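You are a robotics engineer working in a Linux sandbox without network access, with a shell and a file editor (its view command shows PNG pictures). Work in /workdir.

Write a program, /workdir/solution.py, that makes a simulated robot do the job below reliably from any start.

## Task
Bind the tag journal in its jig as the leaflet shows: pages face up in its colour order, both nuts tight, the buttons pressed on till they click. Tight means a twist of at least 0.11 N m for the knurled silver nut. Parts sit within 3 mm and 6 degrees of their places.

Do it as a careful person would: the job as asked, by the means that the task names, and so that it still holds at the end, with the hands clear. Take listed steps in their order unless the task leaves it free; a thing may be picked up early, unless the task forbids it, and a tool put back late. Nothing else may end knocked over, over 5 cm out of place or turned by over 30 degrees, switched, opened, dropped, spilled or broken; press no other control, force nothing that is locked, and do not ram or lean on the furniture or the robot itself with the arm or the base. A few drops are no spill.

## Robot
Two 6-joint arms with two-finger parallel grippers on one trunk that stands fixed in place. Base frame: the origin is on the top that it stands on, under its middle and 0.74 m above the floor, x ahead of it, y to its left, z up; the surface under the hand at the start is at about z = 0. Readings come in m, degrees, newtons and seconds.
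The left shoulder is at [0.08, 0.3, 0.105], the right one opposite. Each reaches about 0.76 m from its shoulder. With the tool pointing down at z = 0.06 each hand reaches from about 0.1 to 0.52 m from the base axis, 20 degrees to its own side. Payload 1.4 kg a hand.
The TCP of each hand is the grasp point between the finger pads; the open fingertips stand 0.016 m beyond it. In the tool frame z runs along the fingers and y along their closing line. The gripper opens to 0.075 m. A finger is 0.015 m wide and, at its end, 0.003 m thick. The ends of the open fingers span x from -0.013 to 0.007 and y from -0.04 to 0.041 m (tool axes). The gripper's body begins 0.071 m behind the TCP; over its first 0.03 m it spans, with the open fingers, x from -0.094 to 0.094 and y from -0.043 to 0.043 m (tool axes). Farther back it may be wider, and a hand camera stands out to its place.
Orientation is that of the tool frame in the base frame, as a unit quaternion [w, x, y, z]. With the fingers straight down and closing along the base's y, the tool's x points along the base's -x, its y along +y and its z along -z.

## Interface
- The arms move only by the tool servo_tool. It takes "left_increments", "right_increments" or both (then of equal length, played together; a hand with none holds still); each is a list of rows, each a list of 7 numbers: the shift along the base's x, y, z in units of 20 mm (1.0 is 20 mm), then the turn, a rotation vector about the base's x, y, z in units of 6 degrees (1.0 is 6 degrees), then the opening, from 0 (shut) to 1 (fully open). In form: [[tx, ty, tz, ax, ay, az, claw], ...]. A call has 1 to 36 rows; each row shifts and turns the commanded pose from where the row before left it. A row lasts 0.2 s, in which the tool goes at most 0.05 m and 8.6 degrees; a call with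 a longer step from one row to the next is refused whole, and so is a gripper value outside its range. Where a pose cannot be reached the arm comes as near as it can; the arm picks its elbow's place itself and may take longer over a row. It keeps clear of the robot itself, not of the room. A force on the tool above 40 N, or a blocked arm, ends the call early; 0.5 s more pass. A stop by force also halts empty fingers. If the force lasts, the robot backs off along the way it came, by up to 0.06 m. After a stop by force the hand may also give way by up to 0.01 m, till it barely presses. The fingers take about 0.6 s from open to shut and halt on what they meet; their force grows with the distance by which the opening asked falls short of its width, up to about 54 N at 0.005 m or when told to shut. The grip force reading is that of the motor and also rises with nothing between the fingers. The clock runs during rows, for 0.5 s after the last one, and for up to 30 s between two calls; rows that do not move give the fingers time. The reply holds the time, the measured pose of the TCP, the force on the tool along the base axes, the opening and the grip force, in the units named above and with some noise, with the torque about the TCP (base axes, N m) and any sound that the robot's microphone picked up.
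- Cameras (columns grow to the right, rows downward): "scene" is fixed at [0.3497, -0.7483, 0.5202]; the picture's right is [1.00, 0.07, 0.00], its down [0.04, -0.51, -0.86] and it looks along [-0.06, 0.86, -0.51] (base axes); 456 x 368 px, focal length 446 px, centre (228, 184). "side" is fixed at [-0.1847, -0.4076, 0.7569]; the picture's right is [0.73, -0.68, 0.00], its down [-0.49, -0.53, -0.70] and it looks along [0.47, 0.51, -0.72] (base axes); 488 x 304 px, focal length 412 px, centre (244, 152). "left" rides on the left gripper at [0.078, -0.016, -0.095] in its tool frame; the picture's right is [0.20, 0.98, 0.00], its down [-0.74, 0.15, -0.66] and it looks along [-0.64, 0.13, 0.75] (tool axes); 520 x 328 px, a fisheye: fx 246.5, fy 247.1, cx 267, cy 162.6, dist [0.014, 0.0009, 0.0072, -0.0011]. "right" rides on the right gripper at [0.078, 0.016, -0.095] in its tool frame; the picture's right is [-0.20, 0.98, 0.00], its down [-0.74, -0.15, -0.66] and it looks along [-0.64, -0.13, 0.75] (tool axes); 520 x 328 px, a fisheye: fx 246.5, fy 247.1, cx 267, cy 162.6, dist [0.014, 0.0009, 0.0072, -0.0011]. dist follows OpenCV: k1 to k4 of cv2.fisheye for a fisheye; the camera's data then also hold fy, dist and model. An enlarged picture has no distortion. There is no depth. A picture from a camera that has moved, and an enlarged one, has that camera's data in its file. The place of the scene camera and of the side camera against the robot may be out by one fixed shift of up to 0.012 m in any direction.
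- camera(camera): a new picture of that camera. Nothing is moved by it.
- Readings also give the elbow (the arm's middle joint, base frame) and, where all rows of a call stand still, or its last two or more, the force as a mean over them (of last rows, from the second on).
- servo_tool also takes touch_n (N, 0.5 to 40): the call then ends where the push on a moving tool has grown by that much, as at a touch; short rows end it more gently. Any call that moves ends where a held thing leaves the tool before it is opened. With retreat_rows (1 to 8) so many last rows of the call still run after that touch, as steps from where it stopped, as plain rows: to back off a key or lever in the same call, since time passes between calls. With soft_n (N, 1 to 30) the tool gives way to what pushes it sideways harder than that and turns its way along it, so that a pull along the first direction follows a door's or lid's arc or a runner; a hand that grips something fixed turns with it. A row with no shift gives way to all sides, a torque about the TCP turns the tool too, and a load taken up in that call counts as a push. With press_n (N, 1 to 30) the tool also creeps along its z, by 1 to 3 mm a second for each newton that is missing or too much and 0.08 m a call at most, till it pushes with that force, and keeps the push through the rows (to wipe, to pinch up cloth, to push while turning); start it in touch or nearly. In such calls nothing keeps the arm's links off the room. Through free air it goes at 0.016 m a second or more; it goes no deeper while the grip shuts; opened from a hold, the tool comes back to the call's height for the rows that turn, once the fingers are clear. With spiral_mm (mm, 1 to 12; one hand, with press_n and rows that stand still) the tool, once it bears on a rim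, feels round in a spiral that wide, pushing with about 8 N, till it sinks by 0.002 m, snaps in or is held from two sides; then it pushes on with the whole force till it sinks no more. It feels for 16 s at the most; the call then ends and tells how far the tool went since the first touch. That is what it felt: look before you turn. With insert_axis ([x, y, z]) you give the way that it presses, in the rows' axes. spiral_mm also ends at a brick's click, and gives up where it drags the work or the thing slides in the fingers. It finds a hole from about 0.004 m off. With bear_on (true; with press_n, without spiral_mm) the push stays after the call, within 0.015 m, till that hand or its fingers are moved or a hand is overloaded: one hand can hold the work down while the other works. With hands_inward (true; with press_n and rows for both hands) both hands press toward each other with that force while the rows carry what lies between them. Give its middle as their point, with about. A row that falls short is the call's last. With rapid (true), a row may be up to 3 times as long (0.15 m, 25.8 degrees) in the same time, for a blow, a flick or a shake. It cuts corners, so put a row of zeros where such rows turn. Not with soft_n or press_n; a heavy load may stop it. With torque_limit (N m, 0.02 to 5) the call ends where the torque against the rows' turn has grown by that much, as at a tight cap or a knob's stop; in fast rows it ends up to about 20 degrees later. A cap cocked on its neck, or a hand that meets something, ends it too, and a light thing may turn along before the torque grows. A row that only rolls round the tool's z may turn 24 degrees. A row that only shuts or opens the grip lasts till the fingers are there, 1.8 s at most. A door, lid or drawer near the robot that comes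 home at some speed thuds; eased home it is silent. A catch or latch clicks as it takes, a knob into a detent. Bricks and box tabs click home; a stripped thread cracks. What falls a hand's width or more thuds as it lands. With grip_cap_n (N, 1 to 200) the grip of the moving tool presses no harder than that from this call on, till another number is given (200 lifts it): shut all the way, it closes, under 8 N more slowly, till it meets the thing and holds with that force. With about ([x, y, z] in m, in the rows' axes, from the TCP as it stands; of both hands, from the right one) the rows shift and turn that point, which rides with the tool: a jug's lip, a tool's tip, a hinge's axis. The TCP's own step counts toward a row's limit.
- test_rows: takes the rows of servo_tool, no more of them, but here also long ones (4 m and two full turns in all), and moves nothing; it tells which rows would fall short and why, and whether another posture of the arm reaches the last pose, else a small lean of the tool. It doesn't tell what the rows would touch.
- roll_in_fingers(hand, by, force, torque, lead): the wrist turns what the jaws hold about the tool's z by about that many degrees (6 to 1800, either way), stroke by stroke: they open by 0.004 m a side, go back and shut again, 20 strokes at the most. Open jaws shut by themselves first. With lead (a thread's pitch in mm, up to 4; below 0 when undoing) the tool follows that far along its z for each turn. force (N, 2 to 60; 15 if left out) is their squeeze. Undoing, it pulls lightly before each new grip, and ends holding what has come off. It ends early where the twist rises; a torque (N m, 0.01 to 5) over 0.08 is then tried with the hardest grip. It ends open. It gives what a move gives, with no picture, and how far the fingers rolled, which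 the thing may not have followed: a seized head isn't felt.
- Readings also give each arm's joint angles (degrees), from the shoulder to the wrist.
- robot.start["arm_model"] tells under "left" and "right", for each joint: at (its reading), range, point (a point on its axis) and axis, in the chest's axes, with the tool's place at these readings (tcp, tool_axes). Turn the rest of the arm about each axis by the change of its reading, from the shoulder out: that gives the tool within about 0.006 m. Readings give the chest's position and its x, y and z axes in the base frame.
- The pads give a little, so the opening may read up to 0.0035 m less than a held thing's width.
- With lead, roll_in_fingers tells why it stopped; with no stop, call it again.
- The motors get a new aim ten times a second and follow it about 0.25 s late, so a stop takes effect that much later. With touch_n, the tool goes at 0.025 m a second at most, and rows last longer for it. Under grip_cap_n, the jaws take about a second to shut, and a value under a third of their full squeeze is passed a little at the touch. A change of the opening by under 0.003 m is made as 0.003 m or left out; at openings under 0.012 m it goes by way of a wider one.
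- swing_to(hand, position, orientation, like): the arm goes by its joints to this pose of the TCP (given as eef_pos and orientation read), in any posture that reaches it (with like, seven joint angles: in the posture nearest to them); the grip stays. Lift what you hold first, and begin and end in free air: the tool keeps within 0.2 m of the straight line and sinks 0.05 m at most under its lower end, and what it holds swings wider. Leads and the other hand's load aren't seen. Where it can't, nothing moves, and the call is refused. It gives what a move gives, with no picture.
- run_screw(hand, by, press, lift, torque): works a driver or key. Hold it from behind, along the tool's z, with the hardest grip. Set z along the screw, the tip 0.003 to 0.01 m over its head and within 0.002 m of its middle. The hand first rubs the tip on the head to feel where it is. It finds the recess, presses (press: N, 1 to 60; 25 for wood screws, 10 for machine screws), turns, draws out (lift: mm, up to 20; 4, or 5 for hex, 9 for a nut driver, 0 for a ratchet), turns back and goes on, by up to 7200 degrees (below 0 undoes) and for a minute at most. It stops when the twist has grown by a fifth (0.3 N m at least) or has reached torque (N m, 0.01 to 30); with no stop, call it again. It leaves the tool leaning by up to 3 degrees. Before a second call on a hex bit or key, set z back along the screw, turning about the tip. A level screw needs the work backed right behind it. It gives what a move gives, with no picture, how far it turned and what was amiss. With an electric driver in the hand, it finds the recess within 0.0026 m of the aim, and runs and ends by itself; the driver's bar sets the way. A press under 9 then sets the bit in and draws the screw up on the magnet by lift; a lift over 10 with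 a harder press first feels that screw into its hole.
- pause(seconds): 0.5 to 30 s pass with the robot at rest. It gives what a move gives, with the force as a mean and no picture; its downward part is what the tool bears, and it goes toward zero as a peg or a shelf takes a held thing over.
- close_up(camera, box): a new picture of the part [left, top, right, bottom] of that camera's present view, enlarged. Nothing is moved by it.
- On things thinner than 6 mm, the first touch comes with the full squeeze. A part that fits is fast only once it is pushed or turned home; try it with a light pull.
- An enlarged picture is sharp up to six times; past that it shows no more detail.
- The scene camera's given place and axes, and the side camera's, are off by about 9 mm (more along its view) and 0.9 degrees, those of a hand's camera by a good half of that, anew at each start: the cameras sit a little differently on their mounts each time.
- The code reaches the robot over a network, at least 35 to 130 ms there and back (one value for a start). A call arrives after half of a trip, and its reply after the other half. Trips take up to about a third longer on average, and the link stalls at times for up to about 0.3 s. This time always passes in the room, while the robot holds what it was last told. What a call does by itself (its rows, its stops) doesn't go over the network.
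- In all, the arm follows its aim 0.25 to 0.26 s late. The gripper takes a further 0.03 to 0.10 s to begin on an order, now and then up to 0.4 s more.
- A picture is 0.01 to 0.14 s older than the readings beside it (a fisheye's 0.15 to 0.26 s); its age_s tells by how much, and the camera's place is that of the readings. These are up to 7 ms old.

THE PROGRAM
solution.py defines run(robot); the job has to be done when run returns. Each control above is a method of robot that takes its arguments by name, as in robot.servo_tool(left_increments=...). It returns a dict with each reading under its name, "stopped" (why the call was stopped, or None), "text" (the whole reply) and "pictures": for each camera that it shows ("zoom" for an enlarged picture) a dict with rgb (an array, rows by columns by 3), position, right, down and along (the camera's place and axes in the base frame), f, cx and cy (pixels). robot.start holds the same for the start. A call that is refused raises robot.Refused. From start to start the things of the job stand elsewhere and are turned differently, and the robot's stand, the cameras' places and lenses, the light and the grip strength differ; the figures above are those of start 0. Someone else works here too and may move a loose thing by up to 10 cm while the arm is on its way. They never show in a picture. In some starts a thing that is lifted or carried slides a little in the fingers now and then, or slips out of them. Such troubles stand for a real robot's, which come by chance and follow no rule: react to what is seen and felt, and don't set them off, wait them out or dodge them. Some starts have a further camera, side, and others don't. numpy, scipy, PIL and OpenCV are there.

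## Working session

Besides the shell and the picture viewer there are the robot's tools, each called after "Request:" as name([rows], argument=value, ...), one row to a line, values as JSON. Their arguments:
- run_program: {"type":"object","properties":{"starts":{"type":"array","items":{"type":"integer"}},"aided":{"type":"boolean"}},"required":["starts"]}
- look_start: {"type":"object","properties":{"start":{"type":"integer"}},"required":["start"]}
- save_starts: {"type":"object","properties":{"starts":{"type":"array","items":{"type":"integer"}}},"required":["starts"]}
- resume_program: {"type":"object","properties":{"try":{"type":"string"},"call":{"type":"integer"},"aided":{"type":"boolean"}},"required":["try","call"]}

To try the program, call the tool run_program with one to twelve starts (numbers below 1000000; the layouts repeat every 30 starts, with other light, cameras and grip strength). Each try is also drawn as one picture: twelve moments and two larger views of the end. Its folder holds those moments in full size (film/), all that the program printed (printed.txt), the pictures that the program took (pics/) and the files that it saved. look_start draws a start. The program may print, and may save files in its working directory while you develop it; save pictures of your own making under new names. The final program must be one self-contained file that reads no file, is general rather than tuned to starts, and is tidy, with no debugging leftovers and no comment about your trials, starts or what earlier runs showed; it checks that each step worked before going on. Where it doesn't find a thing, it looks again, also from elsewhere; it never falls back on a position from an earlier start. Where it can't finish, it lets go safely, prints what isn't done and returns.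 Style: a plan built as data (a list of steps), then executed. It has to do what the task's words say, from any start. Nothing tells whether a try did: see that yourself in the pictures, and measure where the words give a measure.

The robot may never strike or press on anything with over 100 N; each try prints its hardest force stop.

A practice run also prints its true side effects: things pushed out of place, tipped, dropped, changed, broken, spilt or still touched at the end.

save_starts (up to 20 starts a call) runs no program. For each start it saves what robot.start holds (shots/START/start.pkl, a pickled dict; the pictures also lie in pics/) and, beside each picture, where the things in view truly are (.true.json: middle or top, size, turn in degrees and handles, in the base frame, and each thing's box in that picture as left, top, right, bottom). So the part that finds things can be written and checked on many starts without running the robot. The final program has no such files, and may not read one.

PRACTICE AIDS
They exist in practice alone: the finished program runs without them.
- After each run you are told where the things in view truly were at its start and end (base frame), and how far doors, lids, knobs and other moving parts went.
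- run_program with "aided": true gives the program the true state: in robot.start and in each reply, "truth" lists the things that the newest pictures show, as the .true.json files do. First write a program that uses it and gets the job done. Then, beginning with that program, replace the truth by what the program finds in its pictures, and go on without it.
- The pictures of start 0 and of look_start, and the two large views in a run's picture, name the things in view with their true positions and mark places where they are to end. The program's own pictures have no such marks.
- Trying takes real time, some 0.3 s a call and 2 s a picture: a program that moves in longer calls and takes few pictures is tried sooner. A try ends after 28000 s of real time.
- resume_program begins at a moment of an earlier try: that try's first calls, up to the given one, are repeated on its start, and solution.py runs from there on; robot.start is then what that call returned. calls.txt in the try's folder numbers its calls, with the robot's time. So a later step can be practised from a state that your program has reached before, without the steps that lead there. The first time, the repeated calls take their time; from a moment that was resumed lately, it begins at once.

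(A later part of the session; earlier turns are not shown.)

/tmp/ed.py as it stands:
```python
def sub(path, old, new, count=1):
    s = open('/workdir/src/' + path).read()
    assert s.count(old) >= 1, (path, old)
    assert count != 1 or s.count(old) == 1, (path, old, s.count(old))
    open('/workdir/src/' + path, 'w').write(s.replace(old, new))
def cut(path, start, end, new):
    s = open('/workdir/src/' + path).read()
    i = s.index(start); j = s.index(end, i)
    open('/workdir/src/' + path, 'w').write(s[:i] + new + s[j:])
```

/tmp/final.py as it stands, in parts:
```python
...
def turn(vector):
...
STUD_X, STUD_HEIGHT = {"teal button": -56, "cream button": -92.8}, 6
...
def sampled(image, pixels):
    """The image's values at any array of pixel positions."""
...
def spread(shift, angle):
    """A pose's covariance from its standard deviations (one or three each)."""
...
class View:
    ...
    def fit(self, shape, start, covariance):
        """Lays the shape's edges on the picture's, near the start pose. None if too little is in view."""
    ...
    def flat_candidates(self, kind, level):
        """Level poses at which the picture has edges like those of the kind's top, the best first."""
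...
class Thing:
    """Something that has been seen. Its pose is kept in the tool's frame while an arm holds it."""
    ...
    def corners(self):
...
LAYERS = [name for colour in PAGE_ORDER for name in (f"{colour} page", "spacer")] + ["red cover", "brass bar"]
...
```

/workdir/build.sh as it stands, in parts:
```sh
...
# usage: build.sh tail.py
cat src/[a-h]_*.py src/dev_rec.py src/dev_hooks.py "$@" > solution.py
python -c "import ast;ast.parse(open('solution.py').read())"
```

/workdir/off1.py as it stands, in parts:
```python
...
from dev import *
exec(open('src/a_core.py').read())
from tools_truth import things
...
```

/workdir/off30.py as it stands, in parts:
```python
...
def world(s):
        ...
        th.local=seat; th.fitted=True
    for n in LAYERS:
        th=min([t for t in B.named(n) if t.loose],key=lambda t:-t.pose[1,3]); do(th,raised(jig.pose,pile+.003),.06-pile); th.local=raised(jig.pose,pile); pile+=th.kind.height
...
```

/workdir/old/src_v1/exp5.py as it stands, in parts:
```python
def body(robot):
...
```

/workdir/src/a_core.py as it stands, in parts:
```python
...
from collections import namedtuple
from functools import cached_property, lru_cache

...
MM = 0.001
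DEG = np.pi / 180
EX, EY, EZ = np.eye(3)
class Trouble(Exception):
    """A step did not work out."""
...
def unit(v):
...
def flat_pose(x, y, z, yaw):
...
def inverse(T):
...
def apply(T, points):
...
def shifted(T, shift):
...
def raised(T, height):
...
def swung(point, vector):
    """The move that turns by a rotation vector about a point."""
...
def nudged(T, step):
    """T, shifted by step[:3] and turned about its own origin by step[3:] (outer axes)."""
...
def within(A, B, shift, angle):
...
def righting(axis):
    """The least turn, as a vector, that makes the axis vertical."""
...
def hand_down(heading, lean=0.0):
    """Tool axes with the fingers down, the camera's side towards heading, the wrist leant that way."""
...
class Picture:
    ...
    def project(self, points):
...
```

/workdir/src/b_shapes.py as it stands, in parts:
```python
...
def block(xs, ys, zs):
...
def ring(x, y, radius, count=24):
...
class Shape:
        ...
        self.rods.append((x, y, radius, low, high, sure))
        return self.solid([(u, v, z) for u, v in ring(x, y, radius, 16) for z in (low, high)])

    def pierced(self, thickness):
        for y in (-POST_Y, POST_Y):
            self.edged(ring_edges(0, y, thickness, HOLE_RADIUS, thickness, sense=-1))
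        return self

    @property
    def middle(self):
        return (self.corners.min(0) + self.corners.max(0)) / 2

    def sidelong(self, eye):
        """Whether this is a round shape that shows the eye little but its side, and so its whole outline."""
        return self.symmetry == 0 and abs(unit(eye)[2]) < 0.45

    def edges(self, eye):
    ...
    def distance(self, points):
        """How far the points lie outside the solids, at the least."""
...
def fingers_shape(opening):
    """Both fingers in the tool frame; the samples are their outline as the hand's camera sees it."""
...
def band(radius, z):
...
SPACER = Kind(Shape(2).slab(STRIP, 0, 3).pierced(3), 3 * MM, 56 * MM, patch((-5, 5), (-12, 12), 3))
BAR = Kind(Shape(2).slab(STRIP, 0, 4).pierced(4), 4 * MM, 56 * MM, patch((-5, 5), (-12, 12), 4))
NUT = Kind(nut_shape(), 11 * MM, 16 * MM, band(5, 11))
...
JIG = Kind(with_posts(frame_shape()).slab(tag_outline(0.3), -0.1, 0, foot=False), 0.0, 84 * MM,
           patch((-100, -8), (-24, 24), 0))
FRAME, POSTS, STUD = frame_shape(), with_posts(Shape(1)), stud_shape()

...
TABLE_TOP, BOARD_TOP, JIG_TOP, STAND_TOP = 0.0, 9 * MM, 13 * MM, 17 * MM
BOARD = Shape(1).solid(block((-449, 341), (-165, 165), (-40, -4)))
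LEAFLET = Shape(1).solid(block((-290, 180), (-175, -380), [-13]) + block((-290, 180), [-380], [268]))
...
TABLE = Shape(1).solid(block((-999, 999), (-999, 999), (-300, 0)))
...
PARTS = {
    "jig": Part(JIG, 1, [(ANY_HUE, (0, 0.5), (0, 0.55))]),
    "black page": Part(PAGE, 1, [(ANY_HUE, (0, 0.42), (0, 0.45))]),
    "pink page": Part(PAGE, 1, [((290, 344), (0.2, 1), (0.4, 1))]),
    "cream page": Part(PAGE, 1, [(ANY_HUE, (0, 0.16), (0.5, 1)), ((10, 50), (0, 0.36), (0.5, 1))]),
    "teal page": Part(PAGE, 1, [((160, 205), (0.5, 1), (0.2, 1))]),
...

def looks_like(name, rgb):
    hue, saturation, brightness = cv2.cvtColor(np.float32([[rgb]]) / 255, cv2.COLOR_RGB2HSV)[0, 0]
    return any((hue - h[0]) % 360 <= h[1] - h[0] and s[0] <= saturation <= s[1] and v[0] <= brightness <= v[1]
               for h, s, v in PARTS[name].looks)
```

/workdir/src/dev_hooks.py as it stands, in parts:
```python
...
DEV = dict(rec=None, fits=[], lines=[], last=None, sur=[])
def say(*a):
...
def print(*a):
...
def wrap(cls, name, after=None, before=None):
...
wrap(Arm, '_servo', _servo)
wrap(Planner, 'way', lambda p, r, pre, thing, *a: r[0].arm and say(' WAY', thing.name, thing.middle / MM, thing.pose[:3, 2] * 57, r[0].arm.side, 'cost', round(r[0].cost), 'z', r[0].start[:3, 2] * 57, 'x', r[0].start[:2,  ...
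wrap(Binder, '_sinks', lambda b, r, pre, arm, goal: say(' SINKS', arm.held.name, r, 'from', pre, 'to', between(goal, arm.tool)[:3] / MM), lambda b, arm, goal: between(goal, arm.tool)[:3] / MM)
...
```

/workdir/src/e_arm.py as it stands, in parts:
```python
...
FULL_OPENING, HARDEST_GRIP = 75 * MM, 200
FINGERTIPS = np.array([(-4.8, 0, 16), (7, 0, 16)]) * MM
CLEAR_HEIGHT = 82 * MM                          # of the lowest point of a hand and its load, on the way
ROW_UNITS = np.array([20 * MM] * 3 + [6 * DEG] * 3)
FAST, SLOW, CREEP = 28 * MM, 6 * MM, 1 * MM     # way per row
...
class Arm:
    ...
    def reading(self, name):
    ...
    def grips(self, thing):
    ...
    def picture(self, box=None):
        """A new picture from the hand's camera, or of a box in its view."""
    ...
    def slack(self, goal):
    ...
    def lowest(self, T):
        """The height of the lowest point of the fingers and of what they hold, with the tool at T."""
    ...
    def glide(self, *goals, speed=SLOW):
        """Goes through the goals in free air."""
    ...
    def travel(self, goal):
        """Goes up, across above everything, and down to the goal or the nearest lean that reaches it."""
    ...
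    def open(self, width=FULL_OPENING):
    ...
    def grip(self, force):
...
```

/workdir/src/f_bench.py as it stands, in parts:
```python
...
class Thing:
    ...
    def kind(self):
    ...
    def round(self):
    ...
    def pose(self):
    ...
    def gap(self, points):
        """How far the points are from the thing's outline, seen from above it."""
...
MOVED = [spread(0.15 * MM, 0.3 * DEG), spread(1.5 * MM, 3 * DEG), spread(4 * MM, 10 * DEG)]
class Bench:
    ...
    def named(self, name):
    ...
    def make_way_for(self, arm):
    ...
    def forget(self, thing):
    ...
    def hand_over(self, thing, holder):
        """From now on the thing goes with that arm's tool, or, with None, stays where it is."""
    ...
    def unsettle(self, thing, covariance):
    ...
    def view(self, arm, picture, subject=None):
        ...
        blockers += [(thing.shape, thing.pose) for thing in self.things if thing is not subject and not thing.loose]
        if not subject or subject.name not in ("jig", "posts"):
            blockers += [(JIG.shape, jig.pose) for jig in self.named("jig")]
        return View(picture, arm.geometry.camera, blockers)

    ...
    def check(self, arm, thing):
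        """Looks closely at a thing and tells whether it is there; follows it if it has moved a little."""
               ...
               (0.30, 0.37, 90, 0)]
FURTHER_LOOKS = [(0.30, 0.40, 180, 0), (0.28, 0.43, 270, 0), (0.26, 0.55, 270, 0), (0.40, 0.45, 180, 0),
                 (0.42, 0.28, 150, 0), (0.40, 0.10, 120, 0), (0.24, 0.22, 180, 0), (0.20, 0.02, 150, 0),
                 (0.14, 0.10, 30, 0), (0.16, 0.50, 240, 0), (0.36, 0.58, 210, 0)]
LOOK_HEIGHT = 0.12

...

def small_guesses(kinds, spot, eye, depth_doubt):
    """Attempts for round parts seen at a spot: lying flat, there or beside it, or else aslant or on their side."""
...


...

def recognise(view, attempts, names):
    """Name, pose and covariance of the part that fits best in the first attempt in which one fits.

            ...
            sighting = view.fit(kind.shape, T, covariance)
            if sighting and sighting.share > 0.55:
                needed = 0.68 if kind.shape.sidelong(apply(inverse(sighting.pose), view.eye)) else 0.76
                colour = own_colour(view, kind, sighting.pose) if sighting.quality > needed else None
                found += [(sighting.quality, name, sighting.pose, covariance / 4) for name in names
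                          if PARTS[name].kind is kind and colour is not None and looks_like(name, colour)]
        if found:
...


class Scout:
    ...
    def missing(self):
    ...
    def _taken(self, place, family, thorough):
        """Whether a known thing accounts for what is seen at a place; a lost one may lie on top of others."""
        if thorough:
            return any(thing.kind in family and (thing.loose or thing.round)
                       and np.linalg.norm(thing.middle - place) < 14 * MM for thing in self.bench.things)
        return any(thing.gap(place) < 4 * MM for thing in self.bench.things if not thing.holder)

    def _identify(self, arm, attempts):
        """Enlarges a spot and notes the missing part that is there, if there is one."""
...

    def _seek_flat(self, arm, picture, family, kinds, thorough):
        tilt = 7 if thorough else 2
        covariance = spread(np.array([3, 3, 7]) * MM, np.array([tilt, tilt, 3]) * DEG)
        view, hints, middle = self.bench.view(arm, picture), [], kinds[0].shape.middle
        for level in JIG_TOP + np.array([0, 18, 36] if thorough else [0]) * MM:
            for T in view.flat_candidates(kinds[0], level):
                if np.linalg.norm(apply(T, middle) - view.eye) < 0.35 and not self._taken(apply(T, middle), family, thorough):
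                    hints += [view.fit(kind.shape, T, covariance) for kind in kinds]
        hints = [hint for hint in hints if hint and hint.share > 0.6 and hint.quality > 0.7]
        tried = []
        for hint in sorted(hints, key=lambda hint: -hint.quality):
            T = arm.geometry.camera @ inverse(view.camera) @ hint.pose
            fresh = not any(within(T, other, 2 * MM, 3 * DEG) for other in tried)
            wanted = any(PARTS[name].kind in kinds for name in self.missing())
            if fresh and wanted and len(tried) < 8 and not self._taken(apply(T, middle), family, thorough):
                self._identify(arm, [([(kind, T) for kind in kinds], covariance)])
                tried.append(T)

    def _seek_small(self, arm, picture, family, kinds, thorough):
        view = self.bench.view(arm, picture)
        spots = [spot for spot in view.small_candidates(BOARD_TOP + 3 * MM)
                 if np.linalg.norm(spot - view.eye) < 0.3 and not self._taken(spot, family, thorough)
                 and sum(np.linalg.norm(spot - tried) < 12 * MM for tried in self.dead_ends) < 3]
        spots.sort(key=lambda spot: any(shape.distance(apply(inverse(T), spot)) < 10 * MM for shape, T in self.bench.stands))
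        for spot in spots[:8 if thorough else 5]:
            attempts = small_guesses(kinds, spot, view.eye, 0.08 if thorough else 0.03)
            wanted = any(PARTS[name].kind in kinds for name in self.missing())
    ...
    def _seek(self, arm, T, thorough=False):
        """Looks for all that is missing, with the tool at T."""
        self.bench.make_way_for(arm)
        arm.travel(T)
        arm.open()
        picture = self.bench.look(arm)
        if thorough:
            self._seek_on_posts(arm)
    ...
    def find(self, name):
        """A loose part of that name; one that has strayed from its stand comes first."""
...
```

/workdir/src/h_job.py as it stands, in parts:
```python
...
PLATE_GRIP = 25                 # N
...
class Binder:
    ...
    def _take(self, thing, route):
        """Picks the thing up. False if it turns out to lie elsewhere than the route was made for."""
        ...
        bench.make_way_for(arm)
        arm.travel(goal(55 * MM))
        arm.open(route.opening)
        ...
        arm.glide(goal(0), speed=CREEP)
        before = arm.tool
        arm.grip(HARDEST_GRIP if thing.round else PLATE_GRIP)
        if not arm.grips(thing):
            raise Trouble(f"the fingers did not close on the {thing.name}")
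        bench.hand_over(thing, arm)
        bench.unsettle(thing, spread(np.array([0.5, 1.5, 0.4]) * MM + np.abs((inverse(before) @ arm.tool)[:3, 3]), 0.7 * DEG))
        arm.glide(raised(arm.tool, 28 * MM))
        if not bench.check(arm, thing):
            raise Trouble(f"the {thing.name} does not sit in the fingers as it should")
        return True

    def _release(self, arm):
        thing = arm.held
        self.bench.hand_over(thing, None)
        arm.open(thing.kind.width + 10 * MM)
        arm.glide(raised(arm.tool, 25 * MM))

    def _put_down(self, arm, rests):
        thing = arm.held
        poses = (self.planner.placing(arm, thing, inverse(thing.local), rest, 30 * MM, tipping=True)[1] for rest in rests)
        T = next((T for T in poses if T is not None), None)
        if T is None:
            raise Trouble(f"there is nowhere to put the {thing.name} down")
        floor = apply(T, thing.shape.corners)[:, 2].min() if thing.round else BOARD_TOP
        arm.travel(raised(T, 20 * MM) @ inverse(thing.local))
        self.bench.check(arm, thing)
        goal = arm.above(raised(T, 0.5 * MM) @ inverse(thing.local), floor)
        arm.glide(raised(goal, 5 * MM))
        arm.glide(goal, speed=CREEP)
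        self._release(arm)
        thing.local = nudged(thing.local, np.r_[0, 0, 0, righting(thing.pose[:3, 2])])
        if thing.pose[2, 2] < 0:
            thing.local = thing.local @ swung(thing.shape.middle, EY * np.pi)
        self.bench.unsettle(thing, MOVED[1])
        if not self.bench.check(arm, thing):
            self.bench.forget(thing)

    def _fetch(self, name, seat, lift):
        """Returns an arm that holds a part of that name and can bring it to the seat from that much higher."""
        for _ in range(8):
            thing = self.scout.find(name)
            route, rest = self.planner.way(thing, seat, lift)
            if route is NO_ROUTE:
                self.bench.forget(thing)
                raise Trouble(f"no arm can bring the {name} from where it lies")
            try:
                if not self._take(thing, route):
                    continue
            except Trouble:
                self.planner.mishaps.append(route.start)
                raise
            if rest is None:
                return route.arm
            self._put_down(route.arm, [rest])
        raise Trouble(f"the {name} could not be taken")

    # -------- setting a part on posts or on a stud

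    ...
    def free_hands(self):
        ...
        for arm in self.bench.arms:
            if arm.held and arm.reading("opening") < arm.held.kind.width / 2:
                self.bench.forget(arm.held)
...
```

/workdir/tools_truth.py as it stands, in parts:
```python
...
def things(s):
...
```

```bash
cd /workdir && sed -i "s#'src/#'#" e1.py && python e1.py && cat > src/g_reach.py <<'E'


# ---------------------------------------------------------------- choosing arm and grasp

# start: the tool's pose on the thing where it lies; rest: where it goes for a while if not to its seat
Route = namedtuple("Route", "cost arm start opening rest", defaults=[None] * 4)
NO_ROUTE = Route(np.inf)
DETOUR_COST, MISHAP_COST = 45, 20
HEADINGS = np.arange(0, 360, 15) * DEG
LEANS = np.array(sorted(range(-48, 49, 8), key=abs)) * DEG


def symmetries(kind):
    """The moves that leave a part looking as it did."""
    count = kind.shape.symmetry or 24
    turns = [flat_pose(0, 0, 0, 2 * np.pi * k / count) for k in range(count)]
    return turns + [T @ swung(kind.shape.middle, EY * np.pi) for T in turns if kind is NUT]


def grasps(thing, T):
    """(cost, the tool's pose in the thing's frame) for the ways to hold a thing at T so that it can be fitted."""
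    found = []
    for lean in np.arange(-50, 51, 5) * DEG if thing.round else np.arange(-20, 36, 5) * DEG:
        if thing.round:
            pad = thing.shape.middle + EZ * min(abs(lean) / (30 * DEG), 1) * 2 * MM
            found.append((0, pose(pad, hand_down(np.arctan2(T[2, 1], T[2, 0]), lean)) @ pose(-PAD)))
            continue
        below = ((0 if thing.kind is BAR else 1.5) + 3 * abs(lean) if T[2, 3] > JIG_TOP else 1) * MM
        for heading, offset in itertools.product((0, np.pi), (0,) if thing.small else (0, 12, 25, 50)):
            rotation = hand_down(heading, lean)
            x, z = -offset * MM - rotation[0] @ PAD, -below - (FINGERTIPS @ rotation[2]).min()
            found.append((offset + 5 * (heading == 0), pose((x, 0, z), rotation)))
    return found


def slant(T):
    """The angle, in degrees, between the tool and straight down."""
    return np.arccos(np.clip(-T[2, 2], -1, 1)) / DEG


def tilt(kind, axis):
    """The angle, in degrees, by which a part with that axis is from lying right."""
    return np.arccos(np.clip(abs(axis[2]) if kind in REVERSIBLE else axis[2], -1, 1)) / DEG


def tilt_cost(kind, axis):
    """Of letting a small part go like that: it falls flat, or comes to stand on its rim, or lies face down."""
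    return np.interp(tilt(kind, axis), (0, 35, 50, 75, 90, 105, 125), (0, 70, 220, 190, 160, 190, 400))


def skew(thing, closing):
    """The angle, in degrees, by which fingers that close along that line are from lying flat on a small part."""
    shares = np.abs(closing @ thing.pose[:3, :3])
    return np.arccos(min(1, max(shares.max(), np.hypot(*shares[:2]) * thing.round))) / DEG


@lru_cache
def hand_points(*openings):
    """Points on the hand with each of the openings (mm), and the room that is wanted round each point."""
    shapes = [fingers_shape(opening * MM) for opening in openings]
    points = np.vstack([shape.samples[::2, :3] for shape in shapes] + [shape.corners for shape in shapes]
                       + [np.array(block((50, 100), (-45, 0, 45), [-71])) * MM])
    return points, 3 * MM + 0.25 * (16 * MM - points[:, 2])


def clearance(points, solids):
    return np.min([shape.distance(apply(inverse(T), points)) for shape, T in solids], axis=0)


class Planner:
    """Weighs the ways to pick a thing up and set it down, by reach, lean and room for the hand."""

    def __init__(self, bench):
        self.bench, self.mishaps = bench, []

    def _obstacles(self, subject):
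        jig = self.bench.jig
        return ([(LEAFLET, jig.pose), (POSTS, jig.pose)] + self.bench.stands
                + [(thing.shape, thing.pose) for thing in self.bench.things if thing is not subject])

    def _cost(self, arm, T, thing, width, spare, lift):
        """Of having the hand round the thing at T, and that much higher. Infinite where it cannot be."""
        steepest, least_slack = (50, 2.5) if thing.holder else (42, 6)
        if slant(T) > steepest or (slack := min(arm.slack(T), arm.slack(raised(T, lift))) / DEG) < least_slack:
            return np.inf
        points, room = hand_points(round(width / MM), round((width + spare) / MM))
        solids = self._obstacles(thing) + [(TABLE, np.eye(4)), (BOARD, self.bench.jig.pose)]
        crowding = (1 - clearance(apply(raised(T, 4 * MM), points), solids) / room).clip(0).max()
        strain = 0.5 * max(0, 25 - slack) + max(0, 10 - slack)
        return slant(T) + strain + 80 * crowding ** 2 if crowding < 1.1 else np.inf

    # -------- setting down

    def placing(self, arm, thing, grasp, seat, lift):
        """The cost and the thing's pose for the easiest way to bring it to the seat with that grasp."""
        best = np.inf, None
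        for symmetry in symmetries(thing.kind):
            cost = self._cost(arm, seat @ symmetry @ grasp, thing, thing.kind.width, 10 * MM, lift)
            if cost < best[0]:
                best = cost, seat @ symmetry
        return best

    def letting_go(self, arm, rest):
        """The pose at which the arm best lets its load go on a rest, or None. A small part may lie anyhow."""
        thing, best = arm.held, (np.inf, None)
        grasp = inverse(thing.local)
        if not thing.small:
            return self.placing(arm, thing, grasp, rest, 30 * MM)[1]
        for lean, heading in itertools.product(LEANS, HEADINGS):
            T = pose(rest[:3, 3], hand_down(heading, lean) @ thing.local[:3, :3]) @ pose(-thing.shape.middle)
            T = raised(T, rest[2, 3] - arm.lowest(T @ grasp))
            cost = tilt_cost(thing.kind, T[:3, 2])
            if cost + abs(lean) / DEG < best[0]:
                cost += self._cost(arm, T @ grasp, thing, arm.span, 10 * MM, 30 * MM)
                best = min(best, (cost, T), key=lambda entry: entry[0])
        return best[1]

    def rests(self, thing):
        """Poses at which the thing can be set down for a while, the best for both arms first."""
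        bench = self.bench
        if not thing.small:
            others = [other for other in bench.things if other is not thing]
            vacant = [T for shape, T in bench.stands if shape.symmetry == 1
                      and all(other.gap(apply(T, thing.kind.face)).min() > 15 * MM for other in others)]
            return sorted(vacant, key=lambda T: np.linalg.norm(T[:2, 3]))
        found, solids = [], self._obstacles(thing)
        for x, y in itertools.product(np.arange(0.13, 0.42, 0.02), np.arange(-0.24, 0.25, 0.03)):
            around = np.c_[np.vstack([ring(x, y, 30 * MM, 12), (x, y)]), np.zeros(13)]
            on_board = clearance(around, [(BOARD, bench.jig.pose)]) < 0
            if on_board.all() == on_board.any() and bench.arms[0].body.distance(around[-1]) > 80 * MM:
                place = np.array([x, y, BOARD_TOP if on_board.all() else TABLE_TOP])
                room = min(clearance(place + EZ * 2 * MM, solids), 32 * MM + thing.kind.width / 2)
                found.append((np.hypot(x - 0.25, y) - 10 * room, pose(place)))
        return [T for _, T in sorted(found, key=lambda entry: entry[0])[:6]]

    # -------- picking up

    def _bettered(self, best, known, arm, thing, starts, width):
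        """The best route so far, or a better one that begins with the tool at one of the starts."""
        for (narrow, spare), start in itertools.product(((0, 18 * MM), (8, 8 * MM)), starts):
            if known + narrow + slant(start) < best.cost - 0.5:
                cost = known + narrow + self._cost(arm, start, thing, width, spare, 30 * MM)
                cost += sum(price for mishap, price in self.mishaps if within(start, mishap, 15 * MM, 14 * DEG))
                best = min(best, Route(cost, arm, start, width + spare), key=lambda route: route.cost)
        return best

    def _route(self, thing, T, seat, lift):
        """The easiest way for one arm to bring the thing from the pose T to the seat."""
        best = NO_ROUTE
        for extra, grasp in sorted(grasps(thing, T), key=lambda entry: entry[0] + 2 * slant(entry[1])):
            starts = [T @ symmetry @ grasp for symmetry in symmetries(thing.kind)]
            for arm in self.bench.arms:
                if extra + min(map(slant, starts)) + 1.5 * slant(grasp) < best.cost:
                    known = extra + 1.5 * self.placing(arm, thing, grasp, seat, lift)[0]
                    best = self._bettered(best, known, arm, thing, starts, thing.kind.width)
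        return best

    def _rough_route(self, thing):
        """The easiest way to take a small part anyhow, so that it can be laid down as flat as may be."""
        best, (x, y, _) = NO_ROUTE, thing.pose[:3, 2 if thing.round else 1]
        for lean, heading in itertools.product(LEANS, HEADINGS + np.arctan2(y, x)):
            start = pose(thing.middle, hand_down(heading, lean)) @ pose(-PAD)
            width, axis = np.ptp(thing.corners @ start[:3, 1]), thing.pose[:3, 2] @ start[:3, :3]
            known = 1.5 * skew(thing, start[:3, 1])
            known += min(abs(last) / DEG + tilt_cost(thing.kind, hand_down(0, last) @ axis) for last in LEANS)
            for arm in self.bench.arms if 8 * MM < width < 60 * MM else []:
                best = self._bettered(best, known, arm, thing, [start], width)
        return best

    def _easiest(self, thing, seat, lift):
        direct = self._route(thing, thing.pose, seat, lift)
        if direct.cost > DETOUR_COST:
            rough = thing.small and self._rough_route(thing)
            for rest in self.rests(thing):
                if not within(rest, thing.pose, 20 * MM, np.inf) or tilt(thing.kind, thing.pose[:3, 2]) > 20:
                    first = rough or self._route(thing, thing.pose, rest, 30 * MM)
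                    saved = direct.cost - DETOUR_COST - first.cost
                    if first.arm and saved > 0 and self._route(thing, rest, seat, lift).cost < saved:
                        return first._replace(rest=rest)
        return direct

    def way(self, thing, seat, lift):
        """The route that the thing takes next, with the other arm out of its way."""
        for _ in range(30):
            route = self._easiest(thing, seat, lift)
            if not route.arm:
                break
            self.bench.make_way_for(route.arm)
            if route.arm.clears_body(route.start):
                return route
            self.mishaps.append((route.start, np.inf))
        self.bench.forget(thing)
        raise Trouble(f"no arm can bring the {thing.name} from where it lies")
E
cat > e1.py <<'E'
from ed import *
sub('b_shapes.py', '''FRAME, POSTS, STUD = ''', '''REVERSIBLE = (SPACER, BAR, NUT)
FRAME, POSTS, STUD = ''')
sub('e_arm.py', '''FINGERTIPS = np.array([(-4.8, 0, 16), (7, 0, 16)]) * MM
''', '''FINGERTIPS, PAD = np.array([(-4.8, 0, 16), (7, 0, 16)]) * MM, np.array([1, 0, 13.5]) * MM
''')
sub('f_bench.py', '''    @property
    def loose(self):''', '''    @property
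    def small(self):
        return self.shape.symmetry != 1

    @property
    def loose(self):''')
# ---- job
sub('h_job.py', '''        bench.make_way_for(arm)
        arm.travel(goal(55 * MM))''', '''        arm.travel(goal(55 * MM))''')
cut('h_job.py', '''        before = arm.tool
        arm.grip(''', '    def _release', '''        before = arm.tool
        if not within(before, goal(0), 6 * MM, 6 * DEG):
            raise Trouble(f"the hand did not get to the {thing.name}")
        arm.grip(HARDEST_GRIP if thing.round else PLATE_GRIP)
        exact = route.rest is None or not thing.small
        if arm.span < 5 * MM or exact and not arm.grips(thing):
            raise Trouble(f"the fingers did not close on the {thing.name}")
        bench.hand_over(thing, arm)
        dragged = np.abs((inverse(before) @ arm.tool)[:3, 3])
        bench.unsettle(thing, spread(np.array([0.5, 1.5, 0.4]) * MM + dragged, 0.7 * DEG))
        arm.glide(raised(arm.tool, 28 * MM))
        if not bench.check(arm, thing) and exact:
            raise Trouble(f"the {thing.name} does not sit in the fingers as it should")
        return True

''')
sub('h_job.py', '''        thing = arm.held
        self.bench.hand_over(thing, None)
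        arm.open(thing.kind.width + 10 * MM)
''', '''        self.bench.hand_over(arm.held, None)
        arm.open(arm.span + 11 * MM)
''')
cut('h_job.py', '    def _put_down(self', '    # -------- setting a part', '''    def _put_down(self, arm, rests):
        thing = arm.held
        T = next((T for rest in rests if (T := self.planner.letting_go(arm, rest)) is not None), None)
        if T is None:
            raise Trouble(f"there is nowhere to put the {thing.name} down")
        goal = T @ inverse(thing.local)
        floor = arm.lowest(goal) + 0.5 * MM
        arm.travel(raised(goal, 20 * MM))
        self.bench.check(arm, thing)
        arm.glide(raised(goal, floor + 5 * MM - arm.lowest(goal)))
        arm.glide(raised(goal, floor - arm.lowest(goal)), speed=CREEP)
        self._release(arm)
        if tilt(thing.kind, thing.pose[:3, 2]) < 55:
            thing.local = nudged(thing.local, np.r_[0, 0, 0, righting(thing.pose[:3, 2])])
        if thing.pose[2, 2] < 0 and thing.kind in REVERSIBLE:
            thing.local = thing.local @ swung(thing.shape.middle, EY * np.pi)
        self.bench.unsettle(thing, MOVED[1])
        if not self.bench.check(arm, thing):
            self.bench.forget(thing)

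    def _fetch(self, name, seat, lift):
        """Returns an arm that holds a part of that name and can bring it to the seat from that much higher."""
        for _ in range(8):
            thing = self.scout.find(name)
            route = self.planner.way(thing, seat, lift)
            try:
                if not self._take(thing, route):
                    continue
            except Trouble:
                self.planner.mishaps.append((route.start, MISHAP_COST))
                raise
            if route.rest is None:
                return route.arm
            self._put_down(route.arm, [route.rest] + self.planner.rests(thing))
        raise Trouble(f"the {name} could not be taken")

''')
sub('h_job.py', '''            if arm.held and arm.reading("opening") < arm.held.kind.width / 2:''', '''            if arm.lost_hold:''')
# ---- scout
cut('f_bench.py', 'FURTHER_LOOKS = [', 'LOOK_HEIGHT', '''FURTHER_LOOKS = [(0.30, 0.42, 180, 0), (0.28, 0.52, 270, 0), (0.40, 0.52, 210, 12), (0.40, 0.40, 240, 12),
                 (0.40, 0.28, 60, -12), (0.40, 0.16, 60, -12), (0.40, 0.08, 120, 12), (0.24, 0.22, 180, 0),
                 (0.08, 0.16, 60, 0), (0.08, 0.16, 120, 0), (0.24, 0.52, 210, 0), (0.08, 0.52, 150, -12),
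                 (0.08, 0.52, 330, 0)]
''')
cut('f_bench.py', 'def small_guesses(', 'def recognise(', '''def tipped(guesses, *angles):
    """The guesses, tipped about their middles by each of the angles and to all sides."""
    return [(kind, swung(apply(T, kind.shape.middle), (x, y, 0)) @ T) for kind, T in guesses for angle in angles
            for x, y in ring(0, 0, angle * DEG, 1 + round(11 * abs(np.sin(angle * DEG)) ** 0.5))]


def deepened(covariance, sight, share):
    """The covariance with more doubt along the line of sight."""
    return covariance + np.pad(np.outer(sight, sight), (0, 3)) * share ** 2


def small_attempts(kinds, spot, eye, depth_doubt):
    """For round parts seen at a spot: lying flat, there or beside it, or aslant, or on their rim or face."""
    flat = [(kind, pose(spot - kind.shape.middle)) for kind in kinds]
    nuts, buttons = ([guess for guess in flat if (guess[0] is NUT) == wanted] for wanted in (True, False))
    turned = nuts + [(kind, T @ flat_pose(0, 0, 0, yaw * DEG)) for kind, T in buttons for yaw in (0, 10, 20)]
    beside = [(kind, shifted(T, (x, y, 0))) for kind, T in turned for x, y in ring(0, 0, 0.45 * kind.width, 5)]
    level, anyhow = (deepened(spread(4 * MM, np.array(angles) * DEG), spot - eye, depth_doubt)
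                     for angles in ((5, 5, 3), (12, 12, 12)))
    return [(turned, level), (beside, level), (tipped(nuts, 40, 88) + tipped(buttons, 22), anyhow),
            (tipped(buttons, 55, 90, 125, 155, 180), anyhow)]


def own_colour(view, kind, T):
    """The colour that a part at T shows, or None.

    From the side only a nut is known, by the gleam of its facets; a button's back has to show its dark hole.
    """
    eye = apply(inverse(T), view.eye)
    if kind.shape.sidelong(eye):
        side = np.array([[(x, y, z) for z in (3, 5.5, 8)] for x, y in ring(0, 0, 8, 48) if unit(eye[:2]) @ (x, y) > 3])
        shades = sampled(view.picture.rgb, view.project(apply(T, side * MM))).astype(float)
        striped = shades.mean(1).std(0).mean() > 20 + 4 * shades.std(1).mean()
        return np.median(shades, axis=(0, 1)) if kind is NUT and striped else None
    colour, hole = view.colour(apply(T, kind.face * (1, 1, eye[2] > 0))), view.colour(apply(T, band(1.2, 0)))
    if colour is None or eye[2] > 0 or kind in REVERSIBLE:
        return colour
    return colour if hole is not None and hole.max() < 0.8 * colour.max() + 15 else None


''')
sub('f_bench.py', '''            if sighting and sighting.share > 0.55:
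''', '''            if sighting and sighting.share > 0.55 and apply(sighting.pose, kind.shape.middle)[2] > -12 * MM:
''')
sub('f_bench.py', 'attempts = small_guesses(', 'attempts = small_attempts(')
sub('f_bench.py', '''        if not subject or subject.name not in ("jig", "posts"):
            blockers += [(JIG.shape, jig.pose) for jig in self.named("jig")]
''', '''        if not subject or subject.name not in ("jig", "posts"):
            blockers += [(JIG.shape, jig.pose) for jig in self.named("jig")]
''')
sub('f_bench.py', '''        """Whether a known thing accounts for what is seen at a place; a lost one may lie on top of others."""
        if thorough:''', '''        """Whether a known thing accounts for what is seen at a place; a lost one may lie on top of others."""
        if any(LEAFLET.distance(apply(inverse(jig.pose), place * (1, 1, 0) + 10 * MM * EZ)) < -5 * MM
               for jig in self.bench.named("jig")):
            return True
        if thorough:''')
sub('f_bench.py', '''        self.bench.make_way_for(arm)
        arm.travel(T)
        arm.open()
''', '''        self.bench.make_way_for(arm)
        with suppress(Trouble):
            arm.travel(T)
        arm.open()
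''')
sub('f_bench.py', '''        """Looks for all that is missing, with the tool at T."""''', '''        """Looks for all that is missing, with the tool at T or as near to it as it gets."""''')
sub('a_core.py', 'from functools', 'from contextlib import suppress\nfrom functools')
cut('f_bench.py', '    def _seek_flat(', '    def _seek_small(', '''    def _seek_flat(self, arm, picture, family, kinds, thorough):
        tilt = 7 if thorough else 2
        covariance = spread(np.array([3, 3, 7]) * MM, np.array([tilt, tilt, 3]) * DEG)
        view, hints, middle = self.bench.view(arm, picture), [], kinds[0].shape.middle
        for level in JIG_TOP + np.array([0, 18, 36] if thorough else [0]) * MM:
            for T in view.flat_candidates(kinds[0], level):
                place = apply(T, middle)
                if np.linalg.norm(place - view.eye) < 0.35 and not self._taken(place, family, thorough):
                    hints += [view.fit(kind.shape, T, covariance) for kind in kinds]
        hints = [hint for hint in hints if hint and hint.share > 0.6 and hint.quality > (0.5 if thorough else 0.7)]
        tried = []
        for hint in sorted(hints, key=lambda hint: -hint.quality):
            T = arm.geometry.camera @ inverse(view.camera) @ hint.pose
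            colour = view.colour(apply(hint.pose, kinds[0].face))
            fresh = not any(within(T, other, 2 * MM, 3 * DEG) for other in tried)
            wanted = any(hint.quality > 0.7 or looks_like(name, colour)
                         for name in self.missing() if PARTS[name].kind in kinds)
            if fresh and wanted and len(tried) < 8 and not self._taken(apply(T, middle), family, thorough):
                flat = [(kind, T) for kind in kinds]
                anyhow = deepened(spread(4 * MM, 10 * DEG), apply(T, middle) - view.eye, 0.05)
                self._identify(arm, [(flat, covariance)] + [(tipped(flat, 22, 45, 75), anyhow)] * thorough)
                tried.append(T)

''')
sub('b_shapes.py', '''def looks_like(name, rgb):
''', '''def looks_like(name, rgb):
    if rgb is None:
        return False
''')
sub('f_bench.py', '''if PARTS[name].kind is kind and colour is not None and looks_like(name, colour)]''', '''if PARTS[name].kind is kind and looks_like(name, colour)]''')
sub('dev_hooks.py', '''r[0].arm and say(' WAY', thing.name, thing.middle / MM, thing.pose[:3, 2] * 57, r[0].arm.side, 'cost', round(r[0].cost), 'z', r[0].start[:3, 2] * 57, 'x', r[0].start[:2, 0], 'op', round(r[0].opening / MM), '' if r[1] is None else ('REST', r[1][:3, 3] / MM)))''',
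'''say(' WAY', thing.name, thing.middle / MM, thing.pose[:3, 2] * 57, r.arm.side, 'cost', round(r.cost), 'z', r.start[:3, 2] * 57, 'x', r.start[:2, 0], 'op', round(r.opening / MM), '' if r.rest is None else ('REST', r.rest[:3, 3] / MM)))
wrap(Arm, 'clears_body', lambda a, r, pre, goal: DEV['rec'].log[-1][0] == 'test_rows' and say(' TEST', r, round(a._room(goal) / MM), DEV['rec'].log[-1][2]['text'][:130]))''')
E
python e1.py && ./build.sh && cat off31.py && cat src/dev_rec.py && time python off30.py 0 1 2 3 4 16 17 19 23
```

```text
# offline: small-part recognition on the 008 recordings
from lib import *
import time
def cases(starts):
  for st in starts:
    L=load(f'runs/008_start{st}'); 
    for i,e in enumerate(L):
        if e[0]=='camera':
            p=Picture(pic(e)); v=View(p,p.read,[]); spots=None; truth=e[2]['truth']
        elif e[0]=='close_up':
            if spots is None: spots=v.small_candidates(.012)
            z=Picture(pic(e)); vz=View(z,z.read,[])
            T=[t for t in truth if 'nut' in t['name'] or 'button' in t['name']]
            t=min(T,key=lambda t:np.linalg.norm(vz.project(np.array(t['centre']))-z.size/2))
            near=[s for s in spots if np.linalg.norm(s-t['centre'])<.03]
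            yield st,i,vz,t,(min(near,key=lambda s:np.linalg.norm(s-t['centre'])) if near else None)
if __name__=='__main__':
  ims=[]; n=ok=0
  for st,i,vz,t,spot in cases(map(int,sys.argv[1:])):
    n+=1; t0=time.time()
    r=spot is not None and recognise(vz,small_guesses([NUT,SMALL_BUTTON,LARGE_BUTTON],spot,vz.eye,.03),['nut','teal button','cream button'])
    tilt=np.degrees(np.arccos(abs(r[1][2,2]))) if r else -1
    good=r and r[0].split()[0] in t['name'] and abs(tilt-t['tilt'])<12
    ok+=bool(good)
    if not good or t['tilt']>5:
        im=vz.picture.rgb.copy()
        if spot is not None: cv2.drawMarker(im,tuple(map(int,vz.project(spot))),(255,0,0))
        if r:
            for u in vz.project(apply(r[1],vz._visible(PARTS[r[0]].kind.shape,r[1])[0][:,:3])): cv2.circle(im,tuple(map(int,u)),2,(0,255,0),-1)
        ims.append(label(cv2.resize(im[60:-60,60:-60],(220,220),interpolation=cv2.INTER_AREA),f"{st}:{i} t{t['tilt']} {tilt:.0f} q{vz.fit(PARTS[r[0]].kind.shape,r[1],MOVED[0]).quality if r else 0:.2f}"))
  print(ok,n); sheet(ims,7)

import pickle, time
class Recorder:
    def __init__(self, robot, jpeg=False):
        self._r = robot; self.start = robot.start; self.Refused = robot.Refused
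        self.jpeg = jpeg
        self.log = [('start', {}, self._pack(robot.start))]
    def _pack(self, r):
        out = {k: v for k, v in r.items() if k != 'pictures'}
        out['pictures'] = {}
        for k, p in r.get('pictures', {}).items():
            q = {a: b for a, b in p.items() if a != 'rgb'}
            im = np.ascontiguousarray(np.asarray(p['rgb'])[..., ::-1])
            q['png'] = (cv2.imencode('.jpg', im, [cv2.IMWRITE_JPEG_QUALITY, 96, cv2.IMWRITE_JPEG_SAMPLING_FACTOR, cv2.IMWRITE_JPEG_SAMPLING_FACTOR_444]) if self.jpeg else cv2.imencode('.png', im))[1].tobytes()
            out['pictures'][k] = q
        return out
    def __getattr__(self, name):
        f = getattr(self._r, name)
        def call(**kw):
            try:
                t0 = time.time(); r = f(**kw); r['wall'] = time.time() - t0
            except self.Refused as e:
                self.log.append((name, kw, {'refused': str(e), 'pictures': {}}))
                raise
            self.log.append((name, kw, self._pack(r)))
            return r
        return call
    def note(self, **kw):
        self.log[-1][2].setdefault('notes', []).append(kw)
    def dump(self):
        pickle.dump(self.log, open('log.pkl', 'wb'))Traceback (most recent call last):
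  File "/workdir/off30.py", line 30, in <module>
    th=min([t for t in B.named(n) if t.loose],key=lambda t:-t.pose[1,3]); do(th,raised(jig.pose,pile+.003),.06-pile); th.local=raised(jig.pose,pile); pile+=th.kind.height
                                                                          ~~^^^^^^^^^^^^^^^^^^^^^^^^^^^^^^^^^^^^^^^^
  File "/workdir/off30.py", line 23, in do
    try: r,rest=b.planner.way(th,seat,lift)
                ~~~~~~~~~~~~~^^^^^^^^^^^^^^
  File "/workdir/src/g_reach.py", line 188, in way
    self.bench.make_way_for(route.arm)
    ~~~~~~~~~~~~~~~~~~~~~~~^^^^^^^^^^^
  File "/workdir/src/f_bench.py", line 82, in make_way_for
    self.park(self.arms[arm is self.arms[0]])
    ~~~~~~~~~^^^^^^^^^^^^^^^^^^^^^^^^^^^^^^^^
  File "/workdir/src/f_bench.py", line 79, in park
    arm.travel(pose((0.27, 0.46 * arm.sense, 0.125), hand_down(120 * DEG * arm.sense)))
    ~~~~~~~~~~^^^^^^^^^^^^^^^^^^^^^^^^^^^^^^^^^^^^^^^^^^^^^^^^^^^^^^^^^^^^^^^^^^^^^^^^^
  File "/workdir/src/e_arm.py", line 179, in travel
    if self._servo(self._way(goal)) and within(self.aim, self.geometry.read, allowed * MM, 0.7 * allowed * DEG):
       ~~~~~~~~~~~^^^^^^^^^^^^^^^^^
  File "/workdir/src/e_arm.py", line 133, in _servo
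    self.reply = self._ask(self.robot.servo_tool, **self._rows(part), **options)
                           ^^^^^^^^^^^^^^^^^^^^^
AttributeError: 'types.SimpleNamespace' object has no attribute 'servo_tool'

real	0m0.623s
user	0m0.663s
sys	0m0.072s
```

```bash
cd /workdir && python - <<'E'
s=open('off30.py').read()
i=s.index("if __name__")
s=s[:i]+'''def chain(b,th,seat,lift,always=False):
    out=[]
    for k in range(4):
        r=b.planner._easiest(th,seat,lift)
        if not r.arm: out.append(f'!!{th.name}{(th.middle*1000).round()}'); break
        if always or r.cost>20 or r.rest is not None: out.append(f"{th.name[:8]}:{r.arm.side[0]}{r.cost:.0f}/{slant(r.start):.0f}/op{r.opening*1000:.0f}/room{r.arm._room(r.start)*1000:.0f}")
        if r.rest is None: break
        arm=r.arm; arm.span=np.ptp(th.corners@r.start[:3,1]); th.local=inverse(r.start)@th.pose; th.holder=arm; arm.held=th
        T=next((T for rest in [r.rest]+b.planner.rests(th) if (T:=b.planner.letting_go(arm,rest)) is not None),None)
        g=th.local; th.holder=arm.held=None
        if T is None: out.append('!!nowhere'); break
        t=tilt(th.kind,T[:3,2]); out[-1]+=f'>({T[0,3]:.2f},{T[1,3]:.2f})s{slant(T@inverse(g)):.0f}t{t:.0f}'
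        floor=r.rest[2,3]; th.local=T
        if t<55:
            th.local=nudged(T,np.r_[0,0,0,righting(T[:3,2])])
            if th.pose[2,2]<0: th.local=th.local@swung(th.shape.middle,EY*np.pi)
        th.local=raised(th.local,floor-th.corners[:,2].min())
    return out
if __name__=='__main__':
  for s in map(int,sys.argv[1:]):
    b=world(s); B=b.bench; jig=B.jig; out=[]; t0=time.time(); pile=0
    def do(th,seat,lift):
        out.extend(chain(b,th,seat,lift)); th.local=seat; th.fitted=True
'''+s[s.index("    for n in LAYERS:"):]
open('off30.py','w').write(s)
E
cat > off41.py <<'E'
# offline: regrasp chains for odd attitudes
from off30 import *
def case(s,name,c,vec,yaw=0):
    b=world(s); B=b.bench; jig=B.jig; pile=0; t0=time.time()
    for n in LAYERS:
        th=[t for t in B.named(n) if t.loose][0]; th.local=raised(jig.pose,pile); th.fitted=True; pile+=th.kind.height
    B.things=[t for t in B.things if t.name!=name and not t.round]
    k=PARTS[name].kind; th=Thing(name,k.shape,pose(np.array(c)*MM,turn(np.array(vec)*DEG)@turn(EZ*yaw*DEG))@pose(-k.shape.middle)); B.things.append(th)
    seat=jig.pose@pose((0,.018,.044) if name=='nut' else (STUD_X[name]*MM,0,.037) if name in STUD_X else (0,0,.04))
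    print(s,c,vec,*chain(b,th,seat,.02,True),f'{time.time()-t0:.0f}s')
case(7,'teal button',(517,-162,9),(0,90,0))
case(16,'nut',(169,-352,9),(6,-39,0))
case(17,'nut',(16,-96,5.5),(0,0,0))
case(19,'brass bar',(301,-56,28),(0,-39,0),90)
case(0,'teal button',(300,-330,14),(0,180,0))
case(0,'cream button',(400,-330,14),(0,180,0))
case(0,'cream button',(400,-330,24),(90,0,0))
case(1,'nut',(170,-560,8),(90,0,0))
case(1,'nut',(170,-560,8),(0,90,0))
case(4,'nut',(284,-422,8),(60,67,0))
case(17,'nut',(284,-352,17),(60,67,0))
case(0,'brass bar',(280,-330,17),(0,90,0))
E
python off30.py 0 1 2 3 4 5 16 17 19 23 27 & python off41.py; wait
```

```text
0 1s pink pag:r34/10/op74/room193 cream pa:l21/0/op74/room271 spacer:l26/5/op74/room104 red cove:r35/10/op74/room282 brass ba:r34/10/op74/room82
1 4s black pa:r36/10/op74/room90 cream pa:r36/10/op74/room325 teal pag:r59/20/op74/room180 purple p:l19/0/op74/room284>(0.34,-0.00)s0t0 nut:r105/32/op34/room140>(0.15,-0.00)s32t26
2 3s black pa:l33/5/op74/room65 spacer:l28/5/op74/room96 spacer:r24/0/op74/room115 cream pa:l36/5/op74/room281 spacer:r20/0/op74/room131 teal pag:l33/5/op74/room158 yellow p:l33/5/op74/room193 purple p:l34/5/op74/room251 red cove:r20/0/op74/room272 nut:r69/20/op34/room1
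3 3s black pa:l50/15/op74/room71 cream pa:l51/15/op74/room292 teal pag:l50/15/op74/room165 yellow p:r39/10/op74/room197 purple p:l51/15/op74/room258
4 6s pink pag:r34/10/op74/room193 cream pa:l21/0/op74/room271 spacer:l26/5/op74/room104 red cove:r35/10/op74/room282 brass ba:r34/10/op74/room82 nut:r207/24/op29/room158>(0.15,0.01)s0t90 nut:r100/32/op34/room43>(0.15,-0.00)s32t26 nut:r29/5/op34/room55
5 1s pink pag:r34/10/op74/room193 cream pa:l21/0/op74/room271 spacer:l26/5/op74/room104 red cove:r35/10/op74/room282 brass ba:r34/10/op74/room82 nut:l20/0/op34/room91
16 2s black pa:r35/10/op74/room90 cream pa:r36/10/op74/room325 teal pag:r59/20/op74/room180 purple p:l19/0/op74/room284>(0.34,-0.00)s0t0
17 1s black pa:l24/0/op74/room16 cream pa:l23/0/op74/room240 teal pag:l21/0/op74/room109 yellow p:l21/0/op74/room147 purple p:l21/0/op74/room202
19 2s pink pag:r34/10/op74/room193 cream pa:l21/0/op74/room271 spacer:l26/5/op74/room104 red cove:r35/10/op74/room282 brass ba:r34/10/op74/room82 nut:r29/5/op34/room41
23 5s black pa:l50/15/op74/room71 cream pa:l51/15/op74/room292 teal pag:l50/15/op74/room165 yellow p:r39/10/op74/room197 purple p:l51/15/op74/room258 nut:r45/0/op24/room4
27 3s black pa:l50/15/op74/room71 cream pa:l51/15/op74/room292 teal pag:l50/15/op74/room165 yellow p:r39/10/op74/room197 purple p:l51/15/op74/room258
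7 (517, -162, 9) (0, 90, 0) teal but:r188/0/op28/room351>(0.15,-0.00)s0t90 teal but:l108/24/op36/room46>(0.15,0.00)s32t34 teal but:l6/0/op36/room48 4s
16 (169, -352, 9) (6, -39, 0) nut:r102/28/op34/room1 2s
17 (16, -96, 5.5) (0, 0, 0) nut:l11/0/op34/room12 0s
19 (301, -56, 28) (0, -39, 0) brass ba:l42/32/op34/room105>(0.15,0.00)s8t1 brass ba:l0/0/op34/room20>(0.15,-0.03)s0t0 brass ba:l0/0/op34/room19>(0.15,-0.00)s0t0 brass ba:l38/10/op64/room46 2s
0 (300, -330, 14) (0, 180, 0) teal but:r255/40/op36/room123>(0.15,-0.00)s40t100 teal but:l126/32/op36/room87>(0.15,0.00)s32t36 teal but:r8/0/op36/room39 4s
0 (400, -330, 14) (0, 180, 0) cream bu:r255/40/op48/room217>(0.15,-0.00)s40t100 cream bu:l120/32/op48/room87>(0.15,0.00)s40t28 cream bu:r6/0/op48/room34 4s
0 (400, -330, 24) (90, 0, 0) cream bu:r99/40/op48/room232>(0.15,-0.00)s32t18 cream bu:r6/0/op48/room45 2s
1 (170, -560, 8) (90, 0, 0) nut:r160/0/op29/room167>(0.15,0.01)s0t90 nut:r100/32/op34/room43>(0.15,-0.00)s32t26 nut:r4/0/op34/room18 4s
1 (170, -560, 8) (0, 90, 0) nut:r100/32/op34/room140>(0.15,0.00)s32t26 nut:r5/0/op34/room21 2s
4 (284, -422, 8) (60, 67, 0) nut:r216/0/op34/room102>(0.14,0.00)s0t90 nut:r106/32/op34/room6>(0.15,0.00)s32t26 nut:l8/0/op34/room18 5s
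17 (284, -352, 17) (60, 67, 0) nut:r100/32/op34/room60>(0.23,0.06)s32t26 nut:l8/0/op34/room136 3s
0 (280, -330, 17) (0, 90, 0) brass ba:r112/24/op74/room9>(0.15,-0.00)s32t34 brass ba:l41/10/op64/room46 1s
```

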